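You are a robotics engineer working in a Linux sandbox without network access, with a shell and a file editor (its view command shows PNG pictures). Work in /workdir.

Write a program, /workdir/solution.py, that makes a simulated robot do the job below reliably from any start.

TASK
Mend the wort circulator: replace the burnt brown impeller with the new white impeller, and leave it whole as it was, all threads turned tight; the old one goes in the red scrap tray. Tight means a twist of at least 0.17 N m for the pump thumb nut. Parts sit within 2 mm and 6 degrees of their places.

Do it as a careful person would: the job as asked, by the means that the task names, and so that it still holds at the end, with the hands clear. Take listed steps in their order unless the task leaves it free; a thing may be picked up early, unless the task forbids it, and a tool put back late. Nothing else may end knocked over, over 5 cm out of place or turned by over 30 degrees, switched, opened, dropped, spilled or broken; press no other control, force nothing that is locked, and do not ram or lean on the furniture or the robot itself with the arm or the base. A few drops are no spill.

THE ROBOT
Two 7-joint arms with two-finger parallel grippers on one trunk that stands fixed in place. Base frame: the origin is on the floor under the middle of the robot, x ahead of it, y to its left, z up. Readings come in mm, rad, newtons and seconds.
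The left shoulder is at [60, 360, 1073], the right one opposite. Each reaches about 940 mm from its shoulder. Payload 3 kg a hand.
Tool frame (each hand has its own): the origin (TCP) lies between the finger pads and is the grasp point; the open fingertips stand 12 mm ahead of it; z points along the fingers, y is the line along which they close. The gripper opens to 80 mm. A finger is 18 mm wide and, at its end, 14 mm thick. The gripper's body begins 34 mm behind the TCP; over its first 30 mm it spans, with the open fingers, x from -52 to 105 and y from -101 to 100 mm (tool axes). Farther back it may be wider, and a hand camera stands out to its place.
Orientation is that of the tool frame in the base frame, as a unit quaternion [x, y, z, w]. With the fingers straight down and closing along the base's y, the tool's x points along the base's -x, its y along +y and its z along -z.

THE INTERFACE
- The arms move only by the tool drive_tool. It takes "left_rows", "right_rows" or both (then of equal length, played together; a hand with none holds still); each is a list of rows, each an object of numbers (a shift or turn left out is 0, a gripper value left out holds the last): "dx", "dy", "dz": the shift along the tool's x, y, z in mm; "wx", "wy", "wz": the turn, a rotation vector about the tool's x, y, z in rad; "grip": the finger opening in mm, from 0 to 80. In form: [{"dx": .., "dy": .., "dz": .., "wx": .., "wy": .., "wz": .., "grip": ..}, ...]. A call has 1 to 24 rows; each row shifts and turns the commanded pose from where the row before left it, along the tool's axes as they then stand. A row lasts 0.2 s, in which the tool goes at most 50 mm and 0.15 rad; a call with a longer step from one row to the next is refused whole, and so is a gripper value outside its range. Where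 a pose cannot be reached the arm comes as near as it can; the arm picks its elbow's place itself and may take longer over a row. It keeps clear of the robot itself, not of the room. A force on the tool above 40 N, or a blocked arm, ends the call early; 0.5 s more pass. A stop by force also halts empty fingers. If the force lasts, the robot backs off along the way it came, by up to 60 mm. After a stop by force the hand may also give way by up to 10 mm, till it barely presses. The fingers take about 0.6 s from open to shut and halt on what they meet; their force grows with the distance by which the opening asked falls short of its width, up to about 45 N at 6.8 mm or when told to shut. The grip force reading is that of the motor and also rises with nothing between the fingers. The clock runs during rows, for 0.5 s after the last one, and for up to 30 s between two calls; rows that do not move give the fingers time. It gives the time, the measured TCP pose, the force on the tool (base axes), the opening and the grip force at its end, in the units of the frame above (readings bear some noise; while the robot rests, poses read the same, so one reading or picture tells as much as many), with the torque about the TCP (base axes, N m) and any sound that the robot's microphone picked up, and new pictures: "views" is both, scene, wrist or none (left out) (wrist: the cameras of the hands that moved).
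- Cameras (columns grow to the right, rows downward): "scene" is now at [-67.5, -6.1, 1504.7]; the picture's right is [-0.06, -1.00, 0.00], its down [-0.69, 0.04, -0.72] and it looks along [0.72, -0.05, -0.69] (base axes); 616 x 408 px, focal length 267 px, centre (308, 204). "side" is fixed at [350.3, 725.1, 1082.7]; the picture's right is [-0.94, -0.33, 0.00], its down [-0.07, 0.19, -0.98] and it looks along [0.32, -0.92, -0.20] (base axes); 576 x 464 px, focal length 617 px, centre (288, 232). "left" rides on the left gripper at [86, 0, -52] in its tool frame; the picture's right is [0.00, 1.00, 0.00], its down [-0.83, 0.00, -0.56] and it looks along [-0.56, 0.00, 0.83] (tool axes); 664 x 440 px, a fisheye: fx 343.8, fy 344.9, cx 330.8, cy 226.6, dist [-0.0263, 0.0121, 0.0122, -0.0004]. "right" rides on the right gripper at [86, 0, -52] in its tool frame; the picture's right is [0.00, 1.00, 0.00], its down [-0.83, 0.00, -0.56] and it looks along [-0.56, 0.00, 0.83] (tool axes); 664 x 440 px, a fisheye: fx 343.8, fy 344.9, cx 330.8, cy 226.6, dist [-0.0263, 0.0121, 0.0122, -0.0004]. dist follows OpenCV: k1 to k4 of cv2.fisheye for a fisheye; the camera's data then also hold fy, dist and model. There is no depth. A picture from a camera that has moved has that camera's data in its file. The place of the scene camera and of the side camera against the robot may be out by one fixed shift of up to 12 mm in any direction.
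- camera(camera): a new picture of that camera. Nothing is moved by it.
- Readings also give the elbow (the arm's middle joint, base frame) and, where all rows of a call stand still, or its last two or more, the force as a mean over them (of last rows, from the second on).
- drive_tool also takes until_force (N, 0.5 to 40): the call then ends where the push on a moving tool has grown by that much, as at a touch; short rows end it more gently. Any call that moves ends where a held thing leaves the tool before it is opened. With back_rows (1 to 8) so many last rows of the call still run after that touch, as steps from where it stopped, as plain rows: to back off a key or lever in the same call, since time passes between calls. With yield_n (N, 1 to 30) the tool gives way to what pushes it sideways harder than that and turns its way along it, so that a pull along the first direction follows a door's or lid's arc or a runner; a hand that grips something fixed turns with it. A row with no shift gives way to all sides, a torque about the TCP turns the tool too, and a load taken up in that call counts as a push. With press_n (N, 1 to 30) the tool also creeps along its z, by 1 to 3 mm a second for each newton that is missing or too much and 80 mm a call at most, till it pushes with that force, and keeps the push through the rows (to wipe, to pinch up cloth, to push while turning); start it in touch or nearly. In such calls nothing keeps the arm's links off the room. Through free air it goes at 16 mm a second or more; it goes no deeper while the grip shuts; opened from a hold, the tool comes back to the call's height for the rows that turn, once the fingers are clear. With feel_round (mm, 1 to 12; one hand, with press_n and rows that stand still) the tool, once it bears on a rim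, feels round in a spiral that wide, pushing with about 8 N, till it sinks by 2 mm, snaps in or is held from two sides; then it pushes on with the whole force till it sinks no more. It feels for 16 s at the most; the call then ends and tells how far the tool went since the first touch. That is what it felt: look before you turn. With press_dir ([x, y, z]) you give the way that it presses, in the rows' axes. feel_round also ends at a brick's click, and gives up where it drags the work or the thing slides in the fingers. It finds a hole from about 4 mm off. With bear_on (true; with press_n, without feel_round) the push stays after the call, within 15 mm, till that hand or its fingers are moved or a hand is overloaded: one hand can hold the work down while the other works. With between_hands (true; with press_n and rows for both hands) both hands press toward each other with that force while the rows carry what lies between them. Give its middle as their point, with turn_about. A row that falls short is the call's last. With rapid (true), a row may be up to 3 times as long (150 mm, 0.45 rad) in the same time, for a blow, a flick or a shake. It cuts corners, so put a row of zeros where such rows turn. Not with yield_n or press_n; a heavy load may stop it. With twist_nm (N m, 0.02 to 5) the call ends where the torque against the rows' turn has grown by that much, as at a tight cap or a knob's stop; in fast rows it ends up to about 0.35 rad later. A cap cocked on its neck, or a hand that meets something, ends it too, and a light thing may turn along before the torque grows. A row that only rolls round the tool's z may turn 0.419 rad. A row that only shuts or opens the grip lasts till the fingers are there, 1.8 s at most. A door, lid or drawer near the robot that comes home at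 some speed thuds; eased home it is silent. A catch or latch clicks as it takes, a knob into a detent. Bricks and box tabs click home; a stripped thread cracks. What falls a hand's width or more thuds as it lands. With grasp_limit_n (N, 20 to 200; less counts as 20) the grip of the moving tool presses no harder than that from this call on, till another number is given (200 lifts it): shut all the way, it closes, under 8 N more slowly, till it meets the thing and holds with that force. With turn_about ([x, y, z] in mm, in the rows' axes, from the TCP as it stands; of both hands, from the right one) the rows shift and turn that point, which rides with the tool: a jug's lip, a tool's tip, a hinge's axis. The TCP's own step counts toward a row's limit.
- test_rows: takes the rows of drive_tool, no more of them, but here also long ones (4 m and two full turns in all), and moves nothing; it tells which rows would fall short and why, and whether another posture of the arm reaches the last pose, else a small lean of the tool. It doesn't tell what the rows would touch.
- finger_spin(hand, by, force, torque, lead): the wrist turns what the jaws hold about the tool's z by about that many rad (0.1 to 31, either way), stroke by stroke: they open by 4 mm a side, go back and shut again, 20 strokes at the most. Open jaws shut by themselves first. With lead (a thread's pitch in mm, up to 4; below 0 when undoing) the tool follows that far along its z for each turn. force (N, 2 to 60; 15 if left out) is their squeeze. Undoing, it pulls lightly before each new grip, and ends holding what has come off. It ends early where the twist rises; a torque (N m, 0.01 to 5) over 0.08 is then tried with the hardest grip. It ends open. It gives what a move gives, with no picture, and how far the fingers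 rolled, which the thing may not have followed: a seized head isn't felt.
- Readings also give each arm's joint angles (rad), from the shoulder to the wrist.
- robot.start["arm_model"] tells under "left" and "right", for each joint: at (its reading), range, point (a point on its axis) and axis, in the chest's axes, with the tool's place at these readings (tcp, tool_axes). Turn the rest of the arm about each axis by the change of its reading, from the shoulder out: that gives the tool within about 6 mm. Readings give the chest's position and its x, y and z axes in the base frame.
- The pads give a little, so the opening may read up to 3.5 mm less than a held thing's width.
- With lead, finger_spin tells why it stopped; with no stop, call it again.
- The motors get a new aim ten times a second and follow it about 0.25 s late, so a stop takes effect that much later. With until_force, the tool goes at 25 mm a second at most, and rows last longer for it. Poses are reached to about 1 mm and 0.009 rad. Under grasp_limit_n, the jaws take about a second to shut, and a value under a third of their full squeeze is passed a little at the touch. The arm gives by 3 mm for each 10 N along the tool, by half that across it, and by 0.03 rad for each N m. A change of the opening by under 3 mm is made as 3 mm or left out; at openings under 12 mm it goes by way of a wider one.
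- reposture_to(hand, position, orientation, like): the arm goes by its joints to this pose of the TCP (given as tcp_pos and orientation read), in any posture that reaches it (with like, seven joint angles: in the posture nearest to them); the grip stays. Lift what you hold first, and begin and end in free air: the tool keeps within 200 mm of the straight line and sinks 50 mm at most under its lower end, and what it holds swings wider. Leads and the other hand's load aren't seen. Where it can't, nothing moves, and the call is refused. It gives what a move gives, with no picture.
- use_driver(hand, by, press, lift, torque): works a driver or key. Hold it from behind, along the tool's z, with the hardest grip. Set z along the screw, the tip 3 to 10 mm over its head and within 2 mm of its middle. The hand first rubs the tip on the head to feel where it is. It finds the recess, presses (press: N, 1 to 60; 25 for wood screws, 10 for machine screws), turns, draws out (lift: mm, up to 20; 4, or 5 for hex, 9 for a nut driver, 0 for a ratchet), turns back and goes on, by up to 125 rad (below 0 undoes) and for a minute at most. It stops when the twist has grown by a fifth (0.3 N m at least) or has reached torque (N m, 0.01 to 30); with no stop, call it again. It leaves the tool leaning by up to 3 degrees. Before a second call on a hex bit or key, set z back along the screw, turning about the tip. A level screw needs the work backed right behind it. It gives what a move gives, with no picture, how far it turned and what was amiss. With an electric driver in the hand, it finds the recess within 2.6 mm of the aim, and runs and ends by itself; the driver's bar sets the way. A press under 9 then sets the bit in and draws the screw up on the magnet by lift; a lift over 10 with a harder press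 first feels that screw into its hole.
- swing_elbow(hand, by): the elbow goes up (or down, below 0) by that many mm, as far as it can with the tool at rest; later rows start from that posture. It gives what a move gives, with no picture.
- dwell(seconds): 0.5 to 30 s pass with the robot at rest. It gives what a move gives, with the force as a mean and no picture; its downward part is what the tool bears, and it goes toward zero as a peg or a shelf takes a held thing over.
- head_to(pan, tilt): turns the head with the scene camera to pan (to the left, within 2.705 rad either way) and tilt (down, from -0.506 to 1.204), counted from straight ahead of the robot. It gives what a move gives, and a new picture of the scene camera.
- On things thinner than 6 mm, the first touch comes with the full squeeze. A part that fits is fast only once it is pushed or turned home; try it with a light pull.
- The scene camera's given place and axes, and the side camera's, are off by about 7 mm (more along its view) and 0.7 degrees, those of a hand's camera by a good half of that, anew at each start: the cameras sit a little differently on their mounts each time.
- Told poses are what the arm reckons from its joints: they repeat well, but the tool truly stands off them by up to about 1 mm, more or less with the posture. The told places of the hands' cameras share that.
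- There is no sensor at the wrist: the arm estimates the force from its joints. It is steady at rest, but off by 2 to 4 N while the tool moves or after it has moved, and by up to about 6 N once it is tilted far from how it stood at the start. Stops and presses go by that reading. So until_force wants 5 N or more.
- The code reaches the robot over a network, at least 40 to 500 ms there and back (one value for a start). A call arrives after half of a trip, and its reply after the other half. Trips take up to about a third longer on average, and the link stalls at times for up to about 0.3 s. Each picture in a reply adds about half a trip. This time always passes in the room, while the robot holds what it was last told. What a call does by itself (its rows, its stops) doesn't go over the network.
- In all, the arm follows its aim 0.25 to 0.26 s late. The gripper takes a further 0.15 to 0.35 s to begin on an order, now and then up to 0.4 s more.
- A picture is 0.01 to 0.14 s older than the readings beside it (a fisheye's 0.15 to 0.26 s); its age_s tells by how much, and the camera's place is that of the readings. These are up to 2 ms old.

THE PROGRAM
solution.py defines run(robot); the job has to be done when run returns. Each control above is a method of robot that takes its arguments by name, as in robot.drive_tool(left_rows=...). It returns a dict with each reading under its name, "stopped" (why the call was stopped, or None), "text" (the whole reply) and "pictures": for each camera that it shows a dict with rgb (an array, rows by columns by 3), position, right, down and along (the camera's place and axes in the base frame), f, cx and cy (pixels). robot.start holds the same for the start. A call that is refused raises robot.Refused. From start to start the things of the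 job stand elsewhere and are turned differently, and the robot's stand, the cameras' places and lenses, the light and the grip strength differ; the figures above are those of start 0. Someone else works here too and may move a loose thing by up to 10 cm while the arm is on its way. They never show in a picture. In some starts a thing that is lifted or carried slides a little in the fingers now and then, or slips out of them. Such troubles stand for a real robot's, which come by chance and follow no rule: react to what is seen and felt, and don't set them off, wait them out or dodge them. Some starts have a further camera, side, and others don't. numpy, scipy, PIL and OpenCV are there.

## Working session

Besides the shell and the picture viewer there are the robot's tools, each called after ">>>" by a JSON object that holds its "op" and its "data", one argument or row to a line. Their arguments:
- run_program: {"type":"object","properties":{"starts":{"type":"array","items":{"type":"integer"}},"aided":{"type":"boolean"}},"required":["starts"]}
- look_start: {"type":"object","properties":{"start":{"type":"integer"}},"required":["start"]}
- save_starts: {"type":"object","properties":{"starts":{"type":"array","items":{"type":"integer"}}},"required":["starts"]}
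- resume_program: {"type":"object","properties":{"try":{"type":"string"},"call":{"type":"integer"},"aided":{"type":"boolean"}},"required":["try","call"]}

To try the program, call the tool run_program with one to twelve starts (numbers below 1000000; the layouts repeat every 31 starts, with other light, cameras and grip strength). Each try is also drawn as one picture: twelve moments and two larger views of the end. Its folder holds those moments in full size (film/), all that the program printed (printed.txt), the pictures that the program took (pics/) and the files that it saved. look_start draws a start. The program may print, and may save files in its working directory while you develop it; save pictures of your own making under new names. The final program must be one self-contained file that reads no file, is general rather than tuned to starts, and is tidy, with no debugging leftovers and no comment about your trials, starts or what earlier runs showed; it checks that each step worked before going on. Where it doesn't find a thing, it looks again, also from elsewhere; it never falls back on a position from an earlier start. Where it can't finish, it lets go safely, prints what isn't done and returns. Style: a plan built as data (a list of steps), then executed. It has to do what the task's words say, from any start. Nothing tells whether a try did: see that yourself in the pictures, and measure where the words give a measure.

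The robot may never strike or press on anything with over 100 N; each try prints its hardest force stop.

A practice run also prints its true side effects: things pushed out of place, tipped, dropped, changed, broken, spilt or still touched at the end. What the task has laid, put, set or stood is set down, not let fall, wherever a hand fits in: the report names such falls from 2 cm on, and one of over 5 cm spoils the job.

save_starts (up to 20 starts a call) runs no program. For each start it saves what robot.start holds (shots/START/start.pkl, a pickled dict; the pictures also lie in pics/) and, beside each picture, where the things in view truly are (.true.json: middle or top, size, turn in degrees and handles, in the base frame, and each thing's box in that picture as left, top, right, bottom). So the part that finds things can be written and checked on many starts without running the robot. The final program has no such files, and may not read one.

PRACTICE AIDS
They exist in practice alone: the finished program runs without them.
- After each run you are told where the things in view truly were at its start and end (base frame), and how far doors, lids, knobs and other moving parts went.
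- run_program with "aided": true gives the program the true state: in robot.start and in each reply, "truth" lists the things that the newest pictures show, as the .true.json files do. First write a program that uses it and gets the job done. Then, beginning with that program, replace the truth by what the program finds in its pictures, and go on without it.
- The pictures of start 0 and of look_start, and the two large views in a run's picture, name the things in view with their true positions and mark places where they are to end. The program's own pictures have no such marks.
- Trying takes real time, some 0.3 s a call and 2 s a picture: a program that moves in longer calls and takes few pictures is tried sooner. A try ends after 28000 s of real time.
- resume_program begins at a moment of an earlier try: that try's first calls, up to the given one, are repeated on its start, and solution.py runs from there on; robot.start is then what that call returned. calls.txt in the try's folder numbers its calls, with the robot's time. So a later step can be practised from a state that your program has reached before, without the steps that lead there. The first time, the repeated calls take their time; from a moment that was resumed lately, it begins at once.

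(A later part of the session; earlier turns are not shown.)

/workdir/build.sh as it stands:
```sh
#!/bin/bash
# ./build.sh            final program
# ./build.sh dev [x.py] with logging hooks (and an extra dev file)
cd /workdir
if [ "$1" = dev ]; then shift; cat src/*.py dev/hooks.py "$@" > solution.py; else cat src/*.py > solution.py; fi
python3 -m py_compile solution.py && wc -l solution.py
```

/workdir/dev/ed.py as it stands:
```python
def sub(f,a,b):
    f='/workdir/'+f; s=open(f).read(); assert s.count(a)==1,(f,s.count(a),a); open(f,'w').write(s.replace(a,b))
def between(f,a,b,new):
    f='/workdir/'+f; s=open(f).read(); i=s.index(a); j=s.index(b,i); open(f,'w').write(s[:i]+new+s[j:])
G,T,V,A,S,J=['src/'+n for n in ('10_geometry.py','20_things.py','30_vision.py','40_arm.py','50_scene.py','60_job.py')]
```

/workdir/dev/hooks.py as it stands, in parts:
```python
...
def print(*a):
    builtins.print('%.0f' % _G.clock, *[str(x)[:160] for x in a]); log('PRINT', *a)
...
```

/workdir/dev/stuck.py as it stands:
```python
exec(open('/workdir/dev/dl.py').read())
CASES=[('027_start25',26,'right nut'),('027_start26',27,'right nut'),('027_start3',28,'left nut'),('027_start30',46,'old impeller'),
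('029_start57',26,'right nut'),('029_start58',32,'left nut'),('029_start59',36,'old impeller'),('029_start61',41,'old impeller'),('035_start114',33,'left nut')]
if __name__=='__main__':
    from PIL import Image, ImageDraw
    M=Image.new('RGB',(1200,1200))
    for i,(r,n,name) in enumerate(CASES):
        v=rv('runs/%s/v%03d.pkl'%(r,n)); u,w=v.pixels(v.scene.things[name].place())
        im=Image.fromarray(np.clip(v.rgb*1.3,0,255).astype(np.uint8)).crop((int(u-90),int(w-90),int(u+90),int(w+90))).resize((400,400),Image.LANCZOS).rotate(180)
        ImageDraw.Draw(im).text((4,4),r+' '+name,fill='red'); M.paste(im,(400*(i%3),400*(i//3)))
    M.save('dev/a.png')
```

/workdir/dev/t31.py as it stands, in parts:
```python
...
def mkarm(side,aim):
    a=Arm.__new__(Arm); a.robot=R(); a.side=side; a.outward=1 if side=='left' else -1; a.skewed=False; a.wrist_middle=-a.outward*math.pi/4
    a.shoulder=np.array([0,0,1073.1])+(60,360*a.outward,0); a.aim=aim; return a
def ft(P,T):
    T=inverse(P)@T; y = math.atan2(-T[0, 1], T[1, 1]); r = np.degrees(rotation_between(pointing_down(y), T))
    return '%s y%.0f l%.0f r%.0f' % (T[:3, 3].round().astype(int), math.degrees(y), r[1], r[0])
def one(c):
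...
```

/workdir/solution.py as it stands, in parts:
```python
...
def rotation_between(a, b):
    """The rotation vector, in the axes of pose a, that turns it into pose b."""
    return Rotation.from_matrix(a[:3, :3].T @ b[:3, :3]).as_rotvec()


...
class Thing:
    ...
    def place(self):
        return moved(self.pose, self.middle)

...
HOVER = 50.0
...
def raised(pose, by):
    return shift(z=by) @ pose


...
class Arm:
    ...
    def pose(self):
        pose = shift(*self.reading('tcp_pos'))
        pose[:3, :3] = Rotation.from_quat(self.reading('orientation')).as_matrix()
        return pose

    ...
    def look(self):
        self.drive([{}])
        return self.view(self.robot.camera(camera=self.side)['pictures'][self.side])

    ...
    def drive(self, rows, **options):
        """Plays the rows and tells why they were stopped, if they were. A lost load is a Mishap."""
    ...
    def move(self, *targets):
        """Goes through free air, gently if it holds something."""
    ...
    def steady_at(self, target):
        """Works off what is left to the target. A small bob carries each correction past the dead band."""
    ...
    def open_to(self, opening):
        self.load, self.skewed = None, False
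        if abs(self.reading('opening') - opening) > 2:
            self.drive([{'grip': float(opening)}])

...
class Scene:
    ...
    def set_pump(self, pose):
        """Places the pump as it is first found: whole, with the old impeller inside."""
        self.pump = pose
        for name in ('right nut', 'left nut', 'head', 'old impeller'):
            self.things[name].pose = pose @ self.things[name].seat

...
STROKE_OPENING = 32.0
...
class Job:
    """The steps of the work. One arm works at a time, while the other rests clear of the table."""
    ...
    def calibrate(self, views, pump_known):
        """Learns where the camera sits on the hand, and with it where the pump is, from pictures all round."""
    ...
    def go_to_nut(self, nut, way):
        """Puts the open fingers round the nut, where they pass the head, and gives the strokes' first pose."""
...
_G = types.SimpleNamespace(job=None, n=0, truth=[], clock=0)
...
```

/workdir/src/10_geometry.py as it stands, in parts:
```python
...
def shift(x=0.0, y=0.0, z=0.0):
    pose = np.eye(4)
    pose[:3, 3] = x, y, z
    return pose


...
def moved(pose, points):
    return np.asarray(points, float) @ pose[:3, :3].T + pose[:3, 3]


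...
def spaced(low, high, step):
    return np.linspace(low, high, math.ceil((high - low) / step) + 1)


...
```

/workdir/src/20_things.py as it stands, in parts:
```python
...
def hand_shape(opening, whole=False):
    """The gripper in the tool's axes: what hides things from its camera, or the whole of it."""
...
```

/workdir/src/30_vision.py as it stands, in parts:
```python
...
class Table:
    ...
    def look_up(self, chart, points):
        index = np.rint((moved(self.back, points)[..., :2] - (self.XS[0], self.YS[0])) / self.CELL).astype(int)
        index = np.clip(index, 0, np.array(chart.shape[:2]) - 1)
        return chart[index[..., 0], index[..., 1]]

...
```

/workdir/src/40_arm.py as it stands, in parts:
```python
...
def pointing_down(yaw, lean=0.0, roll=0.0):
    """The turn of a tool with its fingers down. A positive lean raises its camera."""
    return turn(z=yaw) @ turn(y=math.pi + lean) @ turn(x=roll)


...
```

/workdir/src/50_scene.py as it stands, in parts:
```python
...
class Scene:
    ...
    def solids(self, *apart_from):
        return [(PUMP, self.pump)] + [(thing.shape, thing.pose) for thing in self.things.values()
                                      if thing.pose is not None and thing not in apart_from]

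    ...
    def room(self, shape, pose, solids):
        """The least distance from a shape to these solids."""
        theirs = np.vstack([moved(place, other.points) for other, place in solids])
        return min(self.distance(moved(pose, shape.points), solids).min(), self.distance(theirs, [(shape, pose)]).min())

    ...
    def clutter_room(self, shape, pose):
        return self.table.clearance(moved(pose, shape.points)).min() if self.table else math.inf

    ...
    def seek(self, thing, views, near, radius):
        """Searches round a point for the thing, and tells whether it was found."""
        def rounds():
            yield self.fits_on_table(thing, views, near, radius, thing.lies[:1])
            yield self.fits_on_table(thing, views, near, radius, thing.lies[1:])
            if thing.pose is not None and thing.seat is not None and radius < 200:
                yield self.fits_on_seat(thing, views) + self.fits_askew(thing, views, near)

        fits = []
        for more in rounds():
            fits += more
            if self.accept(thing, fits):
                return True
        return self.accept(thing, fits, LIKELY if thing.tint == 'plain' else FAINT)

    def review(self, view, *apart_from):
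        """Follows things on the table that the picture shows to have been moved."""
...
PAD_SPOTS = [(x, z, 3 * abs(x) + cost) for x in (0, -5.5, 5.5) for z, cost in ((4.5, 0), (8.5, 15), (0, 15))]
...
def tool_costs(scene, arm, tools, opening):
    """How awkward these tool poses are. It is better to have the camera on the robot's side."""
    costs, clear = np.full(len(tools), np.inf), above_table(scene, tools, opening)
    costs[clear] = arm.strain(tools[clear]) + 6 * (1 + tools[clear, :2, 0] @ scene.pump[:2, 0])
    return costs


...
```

View /workdir/dev/a.png

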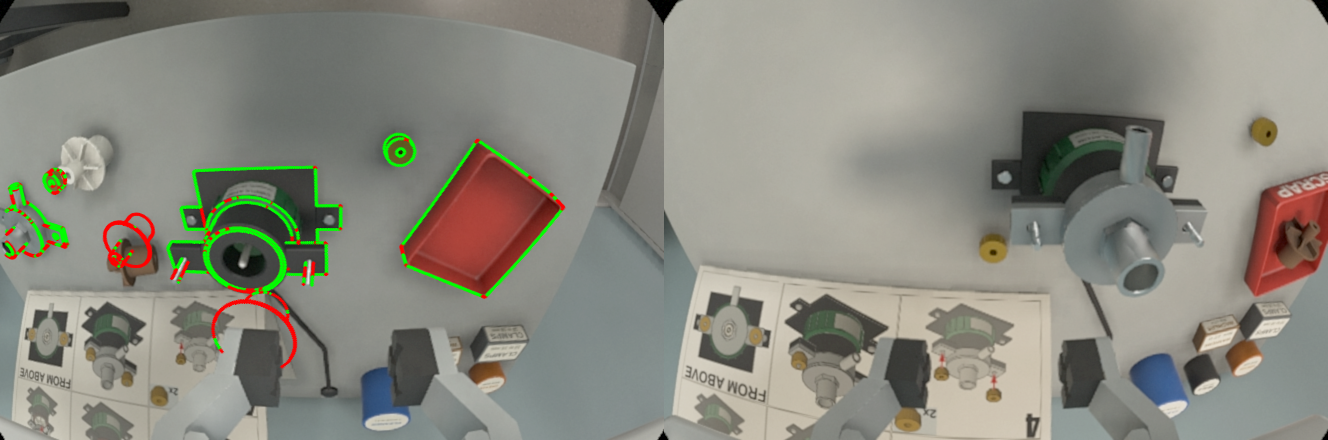

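```bash
cd /workdir && python3 - <<'E'
exec(open('/workdir/dev/ed.py').read())
sub(S,'''        """Searches round a point for the thing, and tells whether it was found."""
        def rounds():''','''        """Searches round a point for the thing, and tells whether it was found. It may lie where another was."""
        for view in views if thing.pose is not None else ():
            self.review(view, thing)

        def rounds():''')
E
cat > dev/t45.py <<'E'
exec(open('/workdir/dev/t31.py').read().split("def one(")[0])
fs=sorted(glob.glob('runs/042_start57/v*.pkl')); v=rv(fs[-1]); sc=v.scene; T=sc.things['right nut']
arms=[mkarm(s,v.tool) for s in ('right','left')]
mid=shift(*moved(T.pose,(0,0,8))+(0,0,3)); op=30; hand=hand_shape(op,whole=True); solids=sc.solids(T)
tools=np.array([mid@pointing_down(yaw,l)@shift(-px,0,-pz) for l in spaced(-0.6,1.1,0.06) for yaw in spaced(0,2*math.pi,0.13) for px,pz,_ in PAD_SPOTS if pz>4])
cost=np.min([tool_costs(sc,a,tools,op) for a in arms],axis=0); out=[]
for t in tools[cost<np.inf]:
    r=sc.room(hand,t,solids)
    if r>2:
        p=moved(t,hand.points); away=sc.table.look_up(sc.table.to_clutter,p); true=(p[:,2]-sc.pump[2,3]+1.37*away).min()
        out.append((round(float(sc.clutter_room(hand,t))),round(float(r),1),round(true),ft(sc.pump,t)))
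print(*sorted(out)[::-1][:6],sep='\n')
E
python3 dev/t45.py; sed -n '/def seek/,/def pump_as_seen/p' src/50_scene.py
```

```text
(-26, 2.3, -3, '[ 62 -75  21] y-44 l26 r0')
(-31, 2.1, -8, '[ 61 -73  20] y125 l-14 r-0')
(-32, 5.2, -11, '[ 61 -73  21] y125 l-18 r-0')
(-32, 4.8, -14, '[ 69 -81  16] y-44 l23 r0')
(-34, 2.5, -10, '[ 67 -80  18] y132 l-8 r-0')
(-34, 2.2, -8, '[ 67 -79  19] y140 l-4 r-0')
    def seek(self, thing, views, near, radius):
        """Searches round a point for the thing, and tells whether it was found. It may lie where another was."""
        for view in views if thing.pose is not None else ():
            self.review(view, thing)

        def rounds():
            yield self.fits_on_table(thing, views, near, radius, thing.lies[:1])
            yield self.fits_on_table(thing, views, near, radius, thing.lies[1:])
            if thing.pose is not None and thing.seat is not None and radius < 200:
                yield self.fits_on_seat(thing, views) + self.fits_askew(thing, views, near)

        fits = []
        for more in rounds():
            fits += more
            if self.accept(thing, fits):
                return True
        return self.accept(thing, fits, LIKELY if thing.tint == 'plain' else FAINT)

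    def review(self, view, *apart_from):
        """Follows things on the table that the picture shows to have been moved."""
        for thing in self.things.values():
            if thing.pose is None or thing in apart_from or self.over_pump(thing.pose):
                continue
            others = self.solids(thing)
            in_sight = view.shows(moved(thing.pose, thing.core), others).mean() > 0.6
            if in_sight and settle_on([view], thing, thing.pose, others)[0] < FAINT:
                self.accept(thing, self.fits_on_table(thing, [view], thing.place(), 110, [thing.nearest_lie()]))

    def pump_as_seen(self, view):
```

```bash
cd /workdir && grep -h "INDUCED\|confirm tray\|seek tray" runs/042_start135/log.txt | cut -c1-170; grep -v " plan .*None" runs/042_start58/log.txt | awk '$1>1111 && $1<1145' | cut -c1-200 | head -24; python3 -c "
import cv2,numpy as np,glob
a=cv2.imread('runs/042_start58/film/09_1137s.png'); b=cv2.imread('runs/042_start58/pics/000_scene.png'); print(a.shape,b.shape)
cv2.imwrite('dev/a.png',np.hstack([a,cv2.resize(b,a.shape[1::-1])]))"
```

```text
  31.4   seek tray True [65 64 64] [-68.9 192.1   0. ] yaw114.8 tilt0.1 | err [-2.5  0.7 -0.8] true yaw -65.0 tilt 0 18.4s
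 385.5 PRINT INDUCED left nut [ 6.6 70.5 96.4] yaw57.8 tilt0.0
 415.2 PRINT INDUCED head [ -1.   -9.8 101.1] yaw-1.4 tilt0.1
 548.1   confirm tray False [45] [-76.4 208.1  -0.2] yaw125.3 tilt0.2 | err [-2.2  0.6 -1.1] true yaw -55.0 tilt 0 0.1s
 551.6   confirm tray True [62] [-73.9 207.4  -0.3] yaw125.4 tilt0.2 | err [ 0.3  0.  -1.1] true yaw -55.0 tilt 0 0.1s
 585.2 PRINT INDUCED new impeller [ -69.7 -123.7   68. ] yaw14.8 tilt0.0
 722.0 PRINT INDUCED left nut [ 11.2 150.1  62.4] yaw119.7 tilt8.4
1111.8    #670 r 2  [-107.7 -236.3   19.3] y15 l52 r4.8 F [-0.9  0.8  1. ] Tz -0.19 o 38.9 0.1 STOP stopped in row 2 (right hand): the arm was blocked (forearm on something outside); the com
1111.8 PRINT put the right nut on its stud: the right arm was stopped: stopped in row 2 (right hand): the arm was blocked (forearm on something outside); the commanded pose is now the measured one
1112.7  view v054 right [-107.8 -236.4   19.2] y15 l52 r4.8
1112.7   confirm right nut True [68 71 42 35] [-111.9 -236.8   16. ] yaw-165.7 tilt177.1  1.0s
1112.7  plan right nut OnTable (90, 0) ('right', '[-112.3 -236.9   18.6] y29 l-33 r1.3', 'grip', array([ 0.5,  0. , -2.6])) 4.1s
1132.7    #700 r 17  [-137.5 -249.9   60.5] y29 l-33 r1.2 F [ 1.6 -0.2 -1.6] Tz -0.08 o 38.9 0.0 
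1133.7  view v055 right [-137.  -250.2   60.6] y29 l-33 r1.2
1133.7   confirm right nut True [62 62 66 30] [-112.6 -237.3   15.8] yaw-150.7 tilt179.6  1.5s
1136.8    #703 r 1  [-139.  -252.5   58.7] y29 l-36 r0.3 F [ 1.  -1.2 -2.4] Tz 0.03 o 38.9 0.1 
1139.6    #704 r 10 {'until_force': 7.0} [-113.6 -238.2   18.1] y29 l-36 r0.3 F [-0.9  0.2 -0.8] Tz 0.01 o 38.9 0.0 
1141.2    #705 r 2  [-113.7 -238.2   18.2] y29 l-36 r0.3 F [-1.1  0.1 -0.6] Tz 0.03 o 22.7 44.3 
1142.4    #706 r 2 {'until_force': 30} [-113.7 -238.2   26.1] y29 l-36 r0.3 F [ 0.2 -0.5 -1.5] Tz -0.11 o 22.7 43.7 
1142.4    test_rows right hand would fall short: row 1, 2, 3, 4, 5 (row 1: joint 3, 5 at its end (1 is at the shoulder); short by 21.0 mm and 0.244 rad; another posture o
1142.4    test_rows right hand would fall short: row 1, 2, 3, 4, 5 (row 1: joint 3, 5 at its end (1 is at the shoulder); short by 19.0 mm and 0.244 rad; another posture o
1142.4    test_rows right hand would fall short: row 1, 2, 3, 4, 5 (row 1: joint 3, 5 at its end (1 is at the shoulder); short by 16.0 mm and 0.209 rad; another posture o
1142.4    test_rows right hand would fall short: row 1, 2, 3, 4, 5 (row 1: joint 3, 5 at its end (1 is at the shoulder); short by 18.0 mm and 0.244 rad; another posture o
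1142.4    test_rows right hand would fall short: row 1, 2, 3, 4 (row 1: joint 3, 5 at its end (1 is at the shoulder); short by 19.0 mm and 0.209 rad; another posture of t
1142.4    test_rows right hand would fall short: row 1, 2, 3, 4, 5 (row 1: joint 3, 5 at its end (1 is at the shoulder); short by 15.0 mm and 0.209 rad; another posture o
1142.4    test_rows right hand would fall short: row 1, 2, 3, 4 (row 1: joint 3, 5 at its end (1 is at the shoulder); short by 17.0 mm and 0.209 rad; another posture of t
1142.4    test_rows right hand would fall short: row 1, 2, 3, 4, 5, 6 (row 1: joint 3, 5 at its end (1 is at the shoulder); short by 20.0 mm and 0.244 rad; another postur
1142.4    test_rows right hand would fall short: row 1, 2, 3, 4, 5, 6 (row 1: joint 3, 5 at its end (1 is at the shoulder); short by 19.0 mm and 0.244 rad; another postur
1142.4    test_rows right hand would fall short: row 1, 2, 3, 4, 5 (row 1: joint 3, 5 at its end (1 is at the shoulder); short by 15.0 mm and 0.209 rad; another posture o
1142.4    test_rows right hand would fall short: row 1, 2, 3, 4 (row 1: joint 3, 5 at its end (1 is at the shoulder); short by 13.0 mm and 0.157 rad; another posture of t
1142.4    test_rows right hand would fall short: row 1, 2, 3, 4 (row 1: joint 3, 5 at its end (1 is at the shoulder); short by 17.0 mm and 0.262 rad; another posture of t
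(400, 640, 3) (408, 616, 3)
```

View /workdir/dev/a.png

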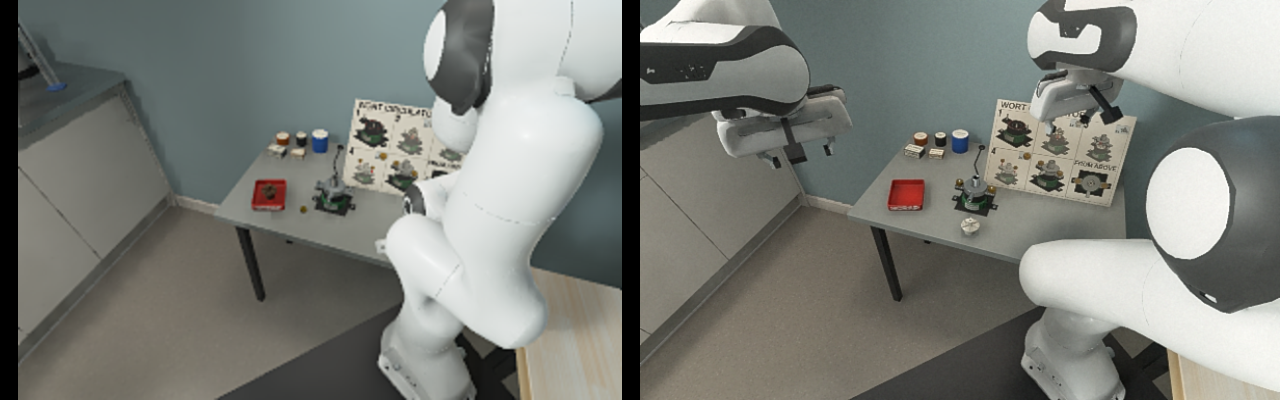

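```bash
cd /workdir && ./build.sh && cp solution.py dev/sol_043.py && awk 'length>120' solution.py | wc -l; python3 - <<'E'
import ast,re,collections
s=open('/workdir/solution.py').read(); t=ast.parse(s)
words=collections.Counter(re.findall(r'\w+',s))
names=[n.name for n in ast.walk(t) if isinstance(n,(ast.FunctionDef,ast.ClassDef))]+[x.id for n in t.body if isinstance(n,ast.Assign) for tg in n.targets for x in ast.walk(tg) if isinstance(x,ast.Name)]+[a.asname or a.name for n in t.body if isinstance(n,(ast.Import,ast.ImportFrom)) for a in n.names]
print('used once:',[n for n in names if words[n]<2])
E
diff dev/sol_037.py solution.py | grep -c '^[<>]'
```

```text
1792 solution.py
0
used once: ['run']
100
```

>>> {"op": "run_program", "data": {
  "starts": [163,164,165,166,167,168,169,170,171,172,173,174]
}}

```text
start 163: the program ran to its end; ended at 1143 s after 417 calls; force stops 0; side effects: none; picture: runs/043_start163/film.png
truly, at the start (base frame, mm): white impeller middle [764.0, -323.0, 773.0], turned -120.0 degrees; steel pump head middle [731.0, 0.0, 837.0], turned -90.0 degrees; pump thumb nut middle [745.0, 52.0, 825.0], turned -90.0 degrees; pump thumb nut middle [745.0, -52.0, 825.0], turned -90.0 degrees; red scrap tray top [744.0, 245.0, 749.0], turned -76.0 degrees; red scrap tray middle [744.0, 245.0, 760.0], turned -76.0 degrees
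truly, at the end (base frame, mm): white impeller middle [745.0, 0.0, 809.0], turned -88.0 degrees; steel pump head middle [732.0, 0.0, 837.0], turned -90.0 degrees; pump thumb nut middle [745.0, 52.0, 825.0], turned 54.0 degrees; pump thumb nut middle [745.0, -52.0, 825.0], turned 57.0 degrees; burnt brown impeller middle [740.0, 247.0, 777.0], turned -75.0 degrees; red scrap tray top [744.0, 245.0, 749.0], turned -76.0 degrees
put the head back: the head slipped out of the fingers
Done: the new impeller is in, the pump is whole and tight, and the old impeller is in the tray.

start 164: the program ran to its end; ended at 1067 s after 348 calls; force stops 0; side effects: none; picture: runs/043_start164/film.png
truly, at the start (base frame, mm): white impeller middle [579.0, -50.0, 773.0], turned -157.0 degrees; steel pump head middle [681.0, 0.0, 837.0], turned -90.0 degrees; pump thumb nut middle [695.0, 52.0, 825.0], turned -90.0 degrees; pump thumb nut middle [695.0, -52.0, 825.0], turned -90.0 degrees; red scrap tray top [726.0, 163.0, 749.0], turned 168.0 degrees; red scrap tray middle [726.0, 163.0, 760.0], turned 168.0 degrees; clamp carton middle [890.0, 300.0, 760.0], turned -96.0 degrees; washer carton middle [905.0, 215.0, 756.0], turned -82.0 degrees; leaflet middle [862.0, -242.0, 878.0], turned -91.0 degrees
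truly, at the end (base frame, mm): white impeller middle [695.0, 0.0, 809.0], turned -158.0 degrees; steel pump head middle [681.0, -1.0, 837.0], turned -90.0 degrees; pump thumb nut middle [695.0, 52.0, 825.0], turned 64.0 degrees; pump thumb nut middle [695.0, -52.0, 825.0], turned 62.0 degrees; burnt brown impeller middle [706.0, 154.0, 777.0], turned -90.0 degrees; red scrap tray top [726.0, 163.0, 749.0], turned 168.0 degrees
Done: the new impeller is in, the pump is whole and tight, and the old impeller is in the tray.

start 165: the program ran to its end; ended at 1226 s after 370 calls; force stops 0; side effects: none; picture: runs/043_start165/film.png
truly, at the start (base frame, mm): white impeller middle [656.0, -315.0, 773.0], turned 62.0 degrees; steel pump head middle [731.0, -100.0, 837.0], turned -90.0 degrees; pump thumb nut middle [745.0, -48.0, 825.0], turned -90.0 degrees; pump thumb nut middle [745.0, -152.0, 825.0], turned -90.0 degrees; red scrap tray top [814.0, 107.0, 749.0], turned -82.0 degrees
truly, at the end (base frame, mm): white impeller middle [745.0, -100.0, 809.0], turned 81.0 degrees; steel pump head middle [731.0, -100.0, 837.0], turned -90.0 degrees; pump thumb nut middle [745.0, -48.0, 825.0], turned 25.0 degrees; pump thumb nut middle [745.0, -152.0, 825.0], turned 40.0 degrees; burnt brown impeller middle [786.0, 103.0, 777.0], turned -74.0 degrees; red scrap tray top [814.0, 107.0, 749.0], turned -82.0 degrees
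Done: the new impeller is in, the pump is whole and tight, and the old impeller is in the tray.

start 166: the program ran to its end; ended at 1075 s after 312 calls; force stops 0; side effects: none; picture: runs/043_start166/film.png
truly, at the start (base frame, mm): white impeller middle [621.0, -233.0, 773.0], turned -154.0 degrees; steel pump head middle [681.0, -100.0, 837.0], turned -90.0 degrees; pump thumb nut middle [695.0, -48.0, 825.0], turned -90.0 degrees; pump thumb nut middle [695.0, -152.0, 825.0], turned -90.0 degrees; red scrap tray top [627.0, 91.0, 749.0], turned -65.0 degrees; red scrap tray middle [627.0, 91.0, 760.0], turned -65.0 degrees
truly, at the end (base frame, mm): white impeller middle [695.0, -100.0, 809.0], turned -154.0 degrees; steel pump head middle [682.0, -101.0, 837.0], turned -90.0 degrees; pump thumb nut middle [695.0, -48.0, 825.0], turned 46.0 degrees; pump thumb nut middle [695.0, -152.0, 825.0], turned 61.0 degrees; burnt brown impeller middle [628.0, 94.0, 777.0], turned -76.0 degrees; red scrap tray top [627.0, 91.0, 749.0], turned -65.0 degrees
Done: the new impeller is in, the pump is whole and tight, and the old impeller is in the tray.

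start 167: the program ran to its end; ended at 1140 s after 391 calls; force stops 0; side effects: none; picture: runs/043_start167/film.png
truly, at the start (base frame, mm): white impeller middle [704.0, -321.0, 773.0], turned -152.0 degrees; steel pump head middle [731.0, 0.0, 837.0], turned -90.0 degrees; pump thumb nut middle [745.0, 52.0, 825.0], turned -90.0 degrees; pump thumb nut middle [745.0, -52.0, 825.0], turned -90.0 degrees; red scrap tray top [657.0, 260.0, 749.0], turned -96.0 degrees; red scrap tray middle [657.0, 260.0, 760.0], turned -96.0 degrees
truly, at the end (base frame, mm): white impeller middle [745.0, 0.0, 809.0], turned -126.0 degrees; steel pump head middle [732.0, 0.0, 837.0], turned -90.0 degrees; pump thumb nut middle [745.0, 52.0, 825.0], turned 53.0 degrees; pump thumb nut middle [745.0, -52.0, 825.0], turned 50.0 degrees; burnt brown impeller middle [626.0, 245.0, 777.0], turned -68.0 degrees; red scrap tray top [657.0, 260.0, 749.0], turned -96.0 degrees
fit the new impeller: the fingers shut to 0 mm instead of on the new impeller
put the left nut on its stud: the left nut slipped out of the fingers
Done: the new impeller is in, the pump is whole and tight, and the old impeller is in the tray.

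start 168: the program ran to its end; ended at 1190 s after 402 calls; force stops 0; side effects: none; picture: runs/043_start168/film.png
truly, at the start (base frame, mm): white impeller middle [768.0, -247.0, 773.0], turned 116.0 degrees; steel pump head middle [731.0, 0.0, 837.0], turned -90.0 degrees; pump thumb nut middle [745.0, 52.0, 825.0], turned -90.0 degrees; pump thumb nut middle [745.0, -52.0, 825.0], turned -90.0 degrees; red scrap tray top [827.0, 157.0, 749.0], turned -87.0 degrees; red scrap tray middle [827.0, 157.0, 760.0], turned -87.0 degrees
truly, at the end (base frame, mm): white impeller middle [745.0, 0.0, 809.0], turned 132.0 degrees; steel pump head middle [732.0, 0.0, 837.0], turned -90.0 degrees; pump thumb nut middle [745.0, 52.0, 825.0], turned 37.0 degrees; pump thumb nut middle [745.0, -52.0, 825.0], turned 27.0 degrees; burnt brown impeller middle [824.0, 158.0, 777.0], turned -75.0 degrees; red scrap tray top [827.0, 157.0, 749.0], turned -87.0 degrees
Done: the new impeller is in, the pump is whole and tight, and the old impeller is in the tray.

start 169: the program ran to its end; ended at 1108 s after 322 calls; force stops 0; side effects: none; picture: runs/043_start169/film.png
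truly, at the start (base frame, mm): white impeller middle [719.0, -413.0, 773.0], turned 19.0 degrees; steel pump head middle [681.0, -100.0, 837.0], turned -90.0 degrees; pump thumb nut middle [695.0, -48.0, 825.0], turned -90.0 degrees; pump thumb nut middle [695.0, -152.0, 825.0], turned -90.0 degrees; red scrap tray top [632.0, 68.0, 749.0], turned -63.0 degrees; red scrap tray middle [632.0, 68.0, 760.0], turned -63.0 degrees; clamp carton middle [890.0, 200.0, 760.0], turned -96.0 degrees; washer carton middle [905.0, 115.0, 756.0], turned -82.0 degrees
truly, at the end (base frame, mm): white impeller middle [695.0, -100.0, 809.0], turned 48.0 degrees; steel pump head middle [681.0, -100.0, 837.0], turned -90.0 degrees; pump thumb nut middle [695.0, -48.0, 825.0], turned 46.0 degrees; pump thumb nut middle [695.0, -152.0, 825.0], turned 60.0 degrees; burnt brown impeller middle [631.0, 69.0, 777.0], turned -76.0 degrees; red scrap tray top [632.0, 68.0, 749.0], turned -63.0 degrees
Done: the new impeller is in, the pump is whole and tight, and the old impeller is in the tray.

start 170: the program ran to its end; ended at 1222 s after 518 calls; force stops 0; side effects: none; picture: runs/043_start170/film.png
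truly, at the start (base frame, mm): white impeller middle [352.0, -530.0, 773.0], turned 13.0 degrees; steel pump head middle [517.0, -446.0, 837.0], turned -135.0 degrees; pump thumb nut middle [564.0, -419.0, 825.0], turned -135.0 degrees; pump thumb nut middle [490.0, -493.0, 825.0], turned -135.0 degrees; red scrap tray top [699.0, -355.0, 749.0], turned -148.0 degrees; leaflet middle [517.0, -754.0, 878.0], turned -133.0 degrees
truly, at the end (base frame, mm): white impeller middle [527.0, -456.0, 809.0], turned 87.0 degrees; steel pump head middle [518.0, -447.0, 837.0], turned -135.0 degrees; pump thumb nut middle [564.0, -419.0, 825.0], turned -44.0 degrees; pump thumb nut middle [490.0, -493.0, 825.0], turned 7.0 degrees; burnt brown impeller middle [700.0, -355.0, 777.0], turned -112.0 degrees; red scrap tray top [699.0, -355.0, 749.0], turned -148.0 degrees
fit the new impeller: the new impeller slipped out of the fingers
Done: the new impeller is in, the pump is whole and tight, and the old impeller is in the tray.

start 171: the program ran to its end; ended at 1204 s after 333 calls; force stops 0; side effects: none; picture: runs/043_start171/film.png
truly, at the start (base frame, mm): white impeller middle [344.0, -514.0, 773.0], turned -102.0 degrees; steel pump head middle [552.0, -411.0, 837.0], turned -135.0 degrees; pump thumb nut middle [599.0, -384.0, 825.0], turned -135.0 degrees; pump thumb nut middle [525.0, -457.0, 825.0], turned -135.0 degrees; red scrap tray top [761.0, -257.0, 749.0], turned -153.0 degrees; leaflet middle [557.0, -709.0, 878.0], turned -130.0 degrees
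truly, at the end (base frame, mm): white impeller middle [562.0, -421.0, 809.0], turned -85.0 degrees; steel pump head middle [553.0, -410.0, 837.0], turned -136.0 degrees; pump thumb nut middle [599.0, -384.0, 825.0], turned -8.0 degrees; pump thumb nut middle [525.0, -457.0, 825.0], turned -11.0 degrees; burnt brown impeller middle [765.0, -256.0, 777.0], turned -114.0 degrees; red scrap tray top [761.0, -257.0, 749.0], turned -153.0 degrees
Done: the new impeller is in, the pump is whole and tight, and the old impeller is in the tray.

start 172: the program ran to its end; ended at 1188 s after 343 calls; force stops 0; side effects: none; picture: runs/043_start172/film.png
truly, at the start (base frame, mm): white impeller middle [689.0, -185.0, 773.0], turned 12.0 degrees; steel pump head middle [731.0, 0.0, 837.0], turned -90.0 degrees; pump thumb nut middle [745.0, 52.0, 825.0], turned -90.0 degrees; pump thumb nut middle [745.0, -52.0, 825.0], turned -90.0 degrees; red scrap tray top [702.0, 191.0, 749.0], turned -94.0 degrees; red scrap tray middle [702.0, 191.0, 760.0], turned -94.0 degrees
truly, at the end (base frame, mm): white impeller middle [745.0, -1.0, 809.0], turned 27.0 degrees; steel pump head middle [731.0, 0.0, 837.0], turned -90.0 degrees; pump thumb nut middle [745.0, 52.0, 825.0], turned 1.0 degrees; pump thumb nut middle [745.0, -52.0, 825.0], turned -5.0 degrees; burnt brown impeller middle [700.0, 191.0, 777.0], turned -89.0 degrees; red scrap tray top [702.0, 191.0, 749.0], turned -94.0 degrees
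Done: the new impeller is in, the pump is whole and tight, and the old impeller is in the tray.

start 173: the program ran to its end; ended at 1082 s after 372 calls; force stops 0; side effects: none; picture: runs/043_start173/film.png
truly, at the start (base frame, mm): white impeller middle [771.0, -152.0, 773.0], turned -59.0 degrees; steel pump head middle [731.0, 0.0, 837.0], turned -90.0 degrees; pump thumb nut middle [745.0, 52.0, 825.0], turned -90.0 degrees; pump thumb nut middle [745.0, -52.0, 825.0], turned -90.0 degrees; red scrap tray top [722.0, 221.0, 749.0], turned -83.0 degrees; leaflet middle [952.0, -218.0, 878.0], turned -89.0 degrees; red scrap tray middle [722.0, 221.0, 760.0], turned -83.0 degrees
truly, at the end (base frame, mm): white impeller middle [745.0, 0.0, 809.0], turned -14.0 degrees; steel pump head middle [731.0, 0.0, 837.0], turned -91.0 degrees; pump thumb nut middle [745.0, 52.0, 825.0], turned 32.0 degrees; pump thumb nut middle [745.0, -52.0, 825.0], turned 33.0 degrees; burnt brown impeller middle [694.0, 200.0, 777.0], turned -76.0 degrees; red scrap tray top [722.0, 221.0, 749.0], turned -83.0 degrees
Done: the new impeller is in, the pump is whole and tight, and the old impeller is in the tray.

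start 174: the program ran to its end; ended at 1287 s after 410 calls; force stops 0; side effects: none; picture: runs/043_start174/film.png
truly, at the start (base frame, mm): white impeller middle [694.0, 140.0, 773.0], turned 2.0 degrees; steel pump head middle [681.0, 0.0, 837.0], turned -90.0 degrees; pump thumb nut middle [695.0, 52.0, 825.0], turned -90.0 degrees; pump thumb nut middle [695.0, -52.0, 825.0], turned -90.0 degrees; red scrap tray top [717.0, 271.0, 749.0], turned -94.0 degrees; red scrap tray middle [717.0, 271.0, 760.0], turned -94.0 degrees
truly, at the end (base frame, mm): white impeller middle [695.0, 0.0, 809.0], turned 17.0 degrees; steel pump head middle [681.0, 0.0, 837.0], turned -90.0 degrees; pump thumb nut middle [695.0, 52.0, 825.0], turned 33.0 degrees; pump thumb nut middle [695.0, -52.0, 825.0], turned 56.0 degrees; burnt brown impeller middle [715.0, 275.0, 777.0], turned -61.0 degrees; red scrap tray top [717.0, 271.0, 749.0], turned -94.0 degrees
set the left nut aside: the left nut slipped out of the fingers
put the head back: the head slipped out of the fingers
put the head back: the head slipped out of the fingers
Done: the new impeller is in, the pump is whole and tight, and the old impeller is in the tray.
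```

```bash
cd /workdir; cmp solution.py dev/sol_043.py && echo same; tail -1 runs/043_start164/calls.txt
cat > dev/probe.py <<'E'

def _probe(robot):
    start = dict(robot.start)
    start.update(robot.drive_tool(right_rows=[{}]))
    start['pictures'] = {s: robot.camera(camera=s)['pictures'][s] for s in ('left', 'right')}
    robot.start = start
    job = Job(robot)
    job.scene.set_pump(shift(695, 0, 745))
    job.calibrate([], pump_known=False)
    arm = job.arm
    def yaw(nut):
        arm.look()
        ts = [t for t in _G.truth if 'nut' in t['name'] and 'centre' in t]
        t = min(ts, key=lambda t: np.linalg.norm(nut.place() - t['centre']))
        return t['yaw']
    for name, way in (('right nut', 1), ('left nut', -1), ('right nut', -1)):
        nut = job.scene.things[name]
        begin = job.go_to_nut(nut, way)
        out = ['%s way %d yaw0 %s' % (name, way, yaw(nut))]
        for limit in (0.17, 0.17, 0.22, 0.22, 0.3):
            arm.drive([{'grip': 0.0}, {}])
            before = arm.pose()
            stop = arm.drive([{'wz': way * 0.025}] * 16, twist_nm=limit)
            turned = math.degrees(rotation_between(before, arm.pose())[2])
            arm.open_to(STROKE_OPENING); arm.move(begin); arm.steady_at(begin)
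            out.append('%.2f:%s hand%.0f nut%s' % (limit, 'stop' if stop else 'free', turned, yaw(nut)))
        builtins.print(' | '.join(out))
        arm.move(raised(begin, HOVER))
_run = _probe
E
./build.sh dev dev/probe.py
```

```text
same
348 1066.6 s drive_tool
1911 solution.py
```

>>> {"op": "resume_program", "data": {
  "try": "043_start164",
  "call": 348,
  "aided": true
}}

```text
start 164: the program ran to its end; ended at 1222 s after 135 calls; force stops 0; side effects: none; picture: runs/044_start164/film.png
truly, at the start (base frame, mm): white impeller middle [579.0, -50.0, 773.0], turned -157.0 degrees; steel pump head middle [681.0, 0.0, 837.0], turned -90.0 degrees; pump thumb nut middle [695.0, 52.0, 825.0], turned -90.0 degrees; pump thumb nut middle [695.0, -52.0, 825.0], turned -90.0 degrees; red scrap tray top [726.0, 163.0, 749.0], turned 168.0 degrees; red scrap tray middle [726.0, 163.0, 760.0], turned 168.0 degrees; clamp carton middle [890.0, 300.0, 760.0], turned -96.0 degrees; washer carton middle [905.0, 215.0, 756.0], turned -82.0 degrees; leaflet middle [862.0, -242.0, 878.0], turned -91.0 degrees
truly, at the end (base frame, mm): white impeller middle [695.0, 0.0, 809.0], turned -158.0 degrees; steel pump head middle [681.0, -1.0, 837.0], turned -90.0 degrees; pump thumb nut middle [695.0, 52.0, 825.0], turned 66.0 degrees; pump thumb nut middle [695.0, -52.0, 825.0], turned 74.0 degrees; burnt brown impeller middle [706.0, 154.0, 777.0], turned -90.0 degrees; red scrap tray top [726.0, 163.0, 749.0], turned 168.0 degrees; leaflet middle [862.0, -242.0, 878.0], turned -91.0 degrees; red scrap tray middle [726.0, 163.0, 760.0], turned 168.0 degrees; cleaning powder tub middle [980.0, 145.0, 782.0], turned -90.0 degrees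; washer carton middle [905.0, 215.0, 756.0], turned -82.0 degrees; clamp carton middle [890.0, 300.0, 760.0], turned -96.0 degrees; seal pot middle [990.0, 230.0, 767.0], turned -90.0 degrees
right nut way 1 yaw0 62.0 | 0.17:stop hand5 nut62.0 | 0.17:stop hand6 nut62.0 | 0.22:stop hand5 nut62.0 | 0.22:stop hand6 nut62.0 | 0.30:stop hand8 nut62.0
left nut way -1 yaw0 64.0 | 0.17:stop hand-2 nut64.0 | 0.17:stop hand-3 nut64.0 | 0.22:stop hand-14 nut65.0 | 0.22:stop hand-15 nut66.0 | 0.30:stop hand-16 nut66.0
right nut way -1 yaw0 62.0 | 0.17:stop hand-2 nut62.0 | 0.17:stop hand-1 nut62.0 | 0.22:stop hand-12 nut62.0 | 0.22:stop hand-11 nut63.0 | 0.30:free hand-22 nut74.0
```

```bash
cd /workdir && ./build.sh && cmp solution.py dev/sol_043.py && echo "clean build restored"
```

```text
1792 solution.py
clean build restored
```

```bash
cd /workdir && cmp solution.py dev/sol_043.py
```

```text
(no output)
```

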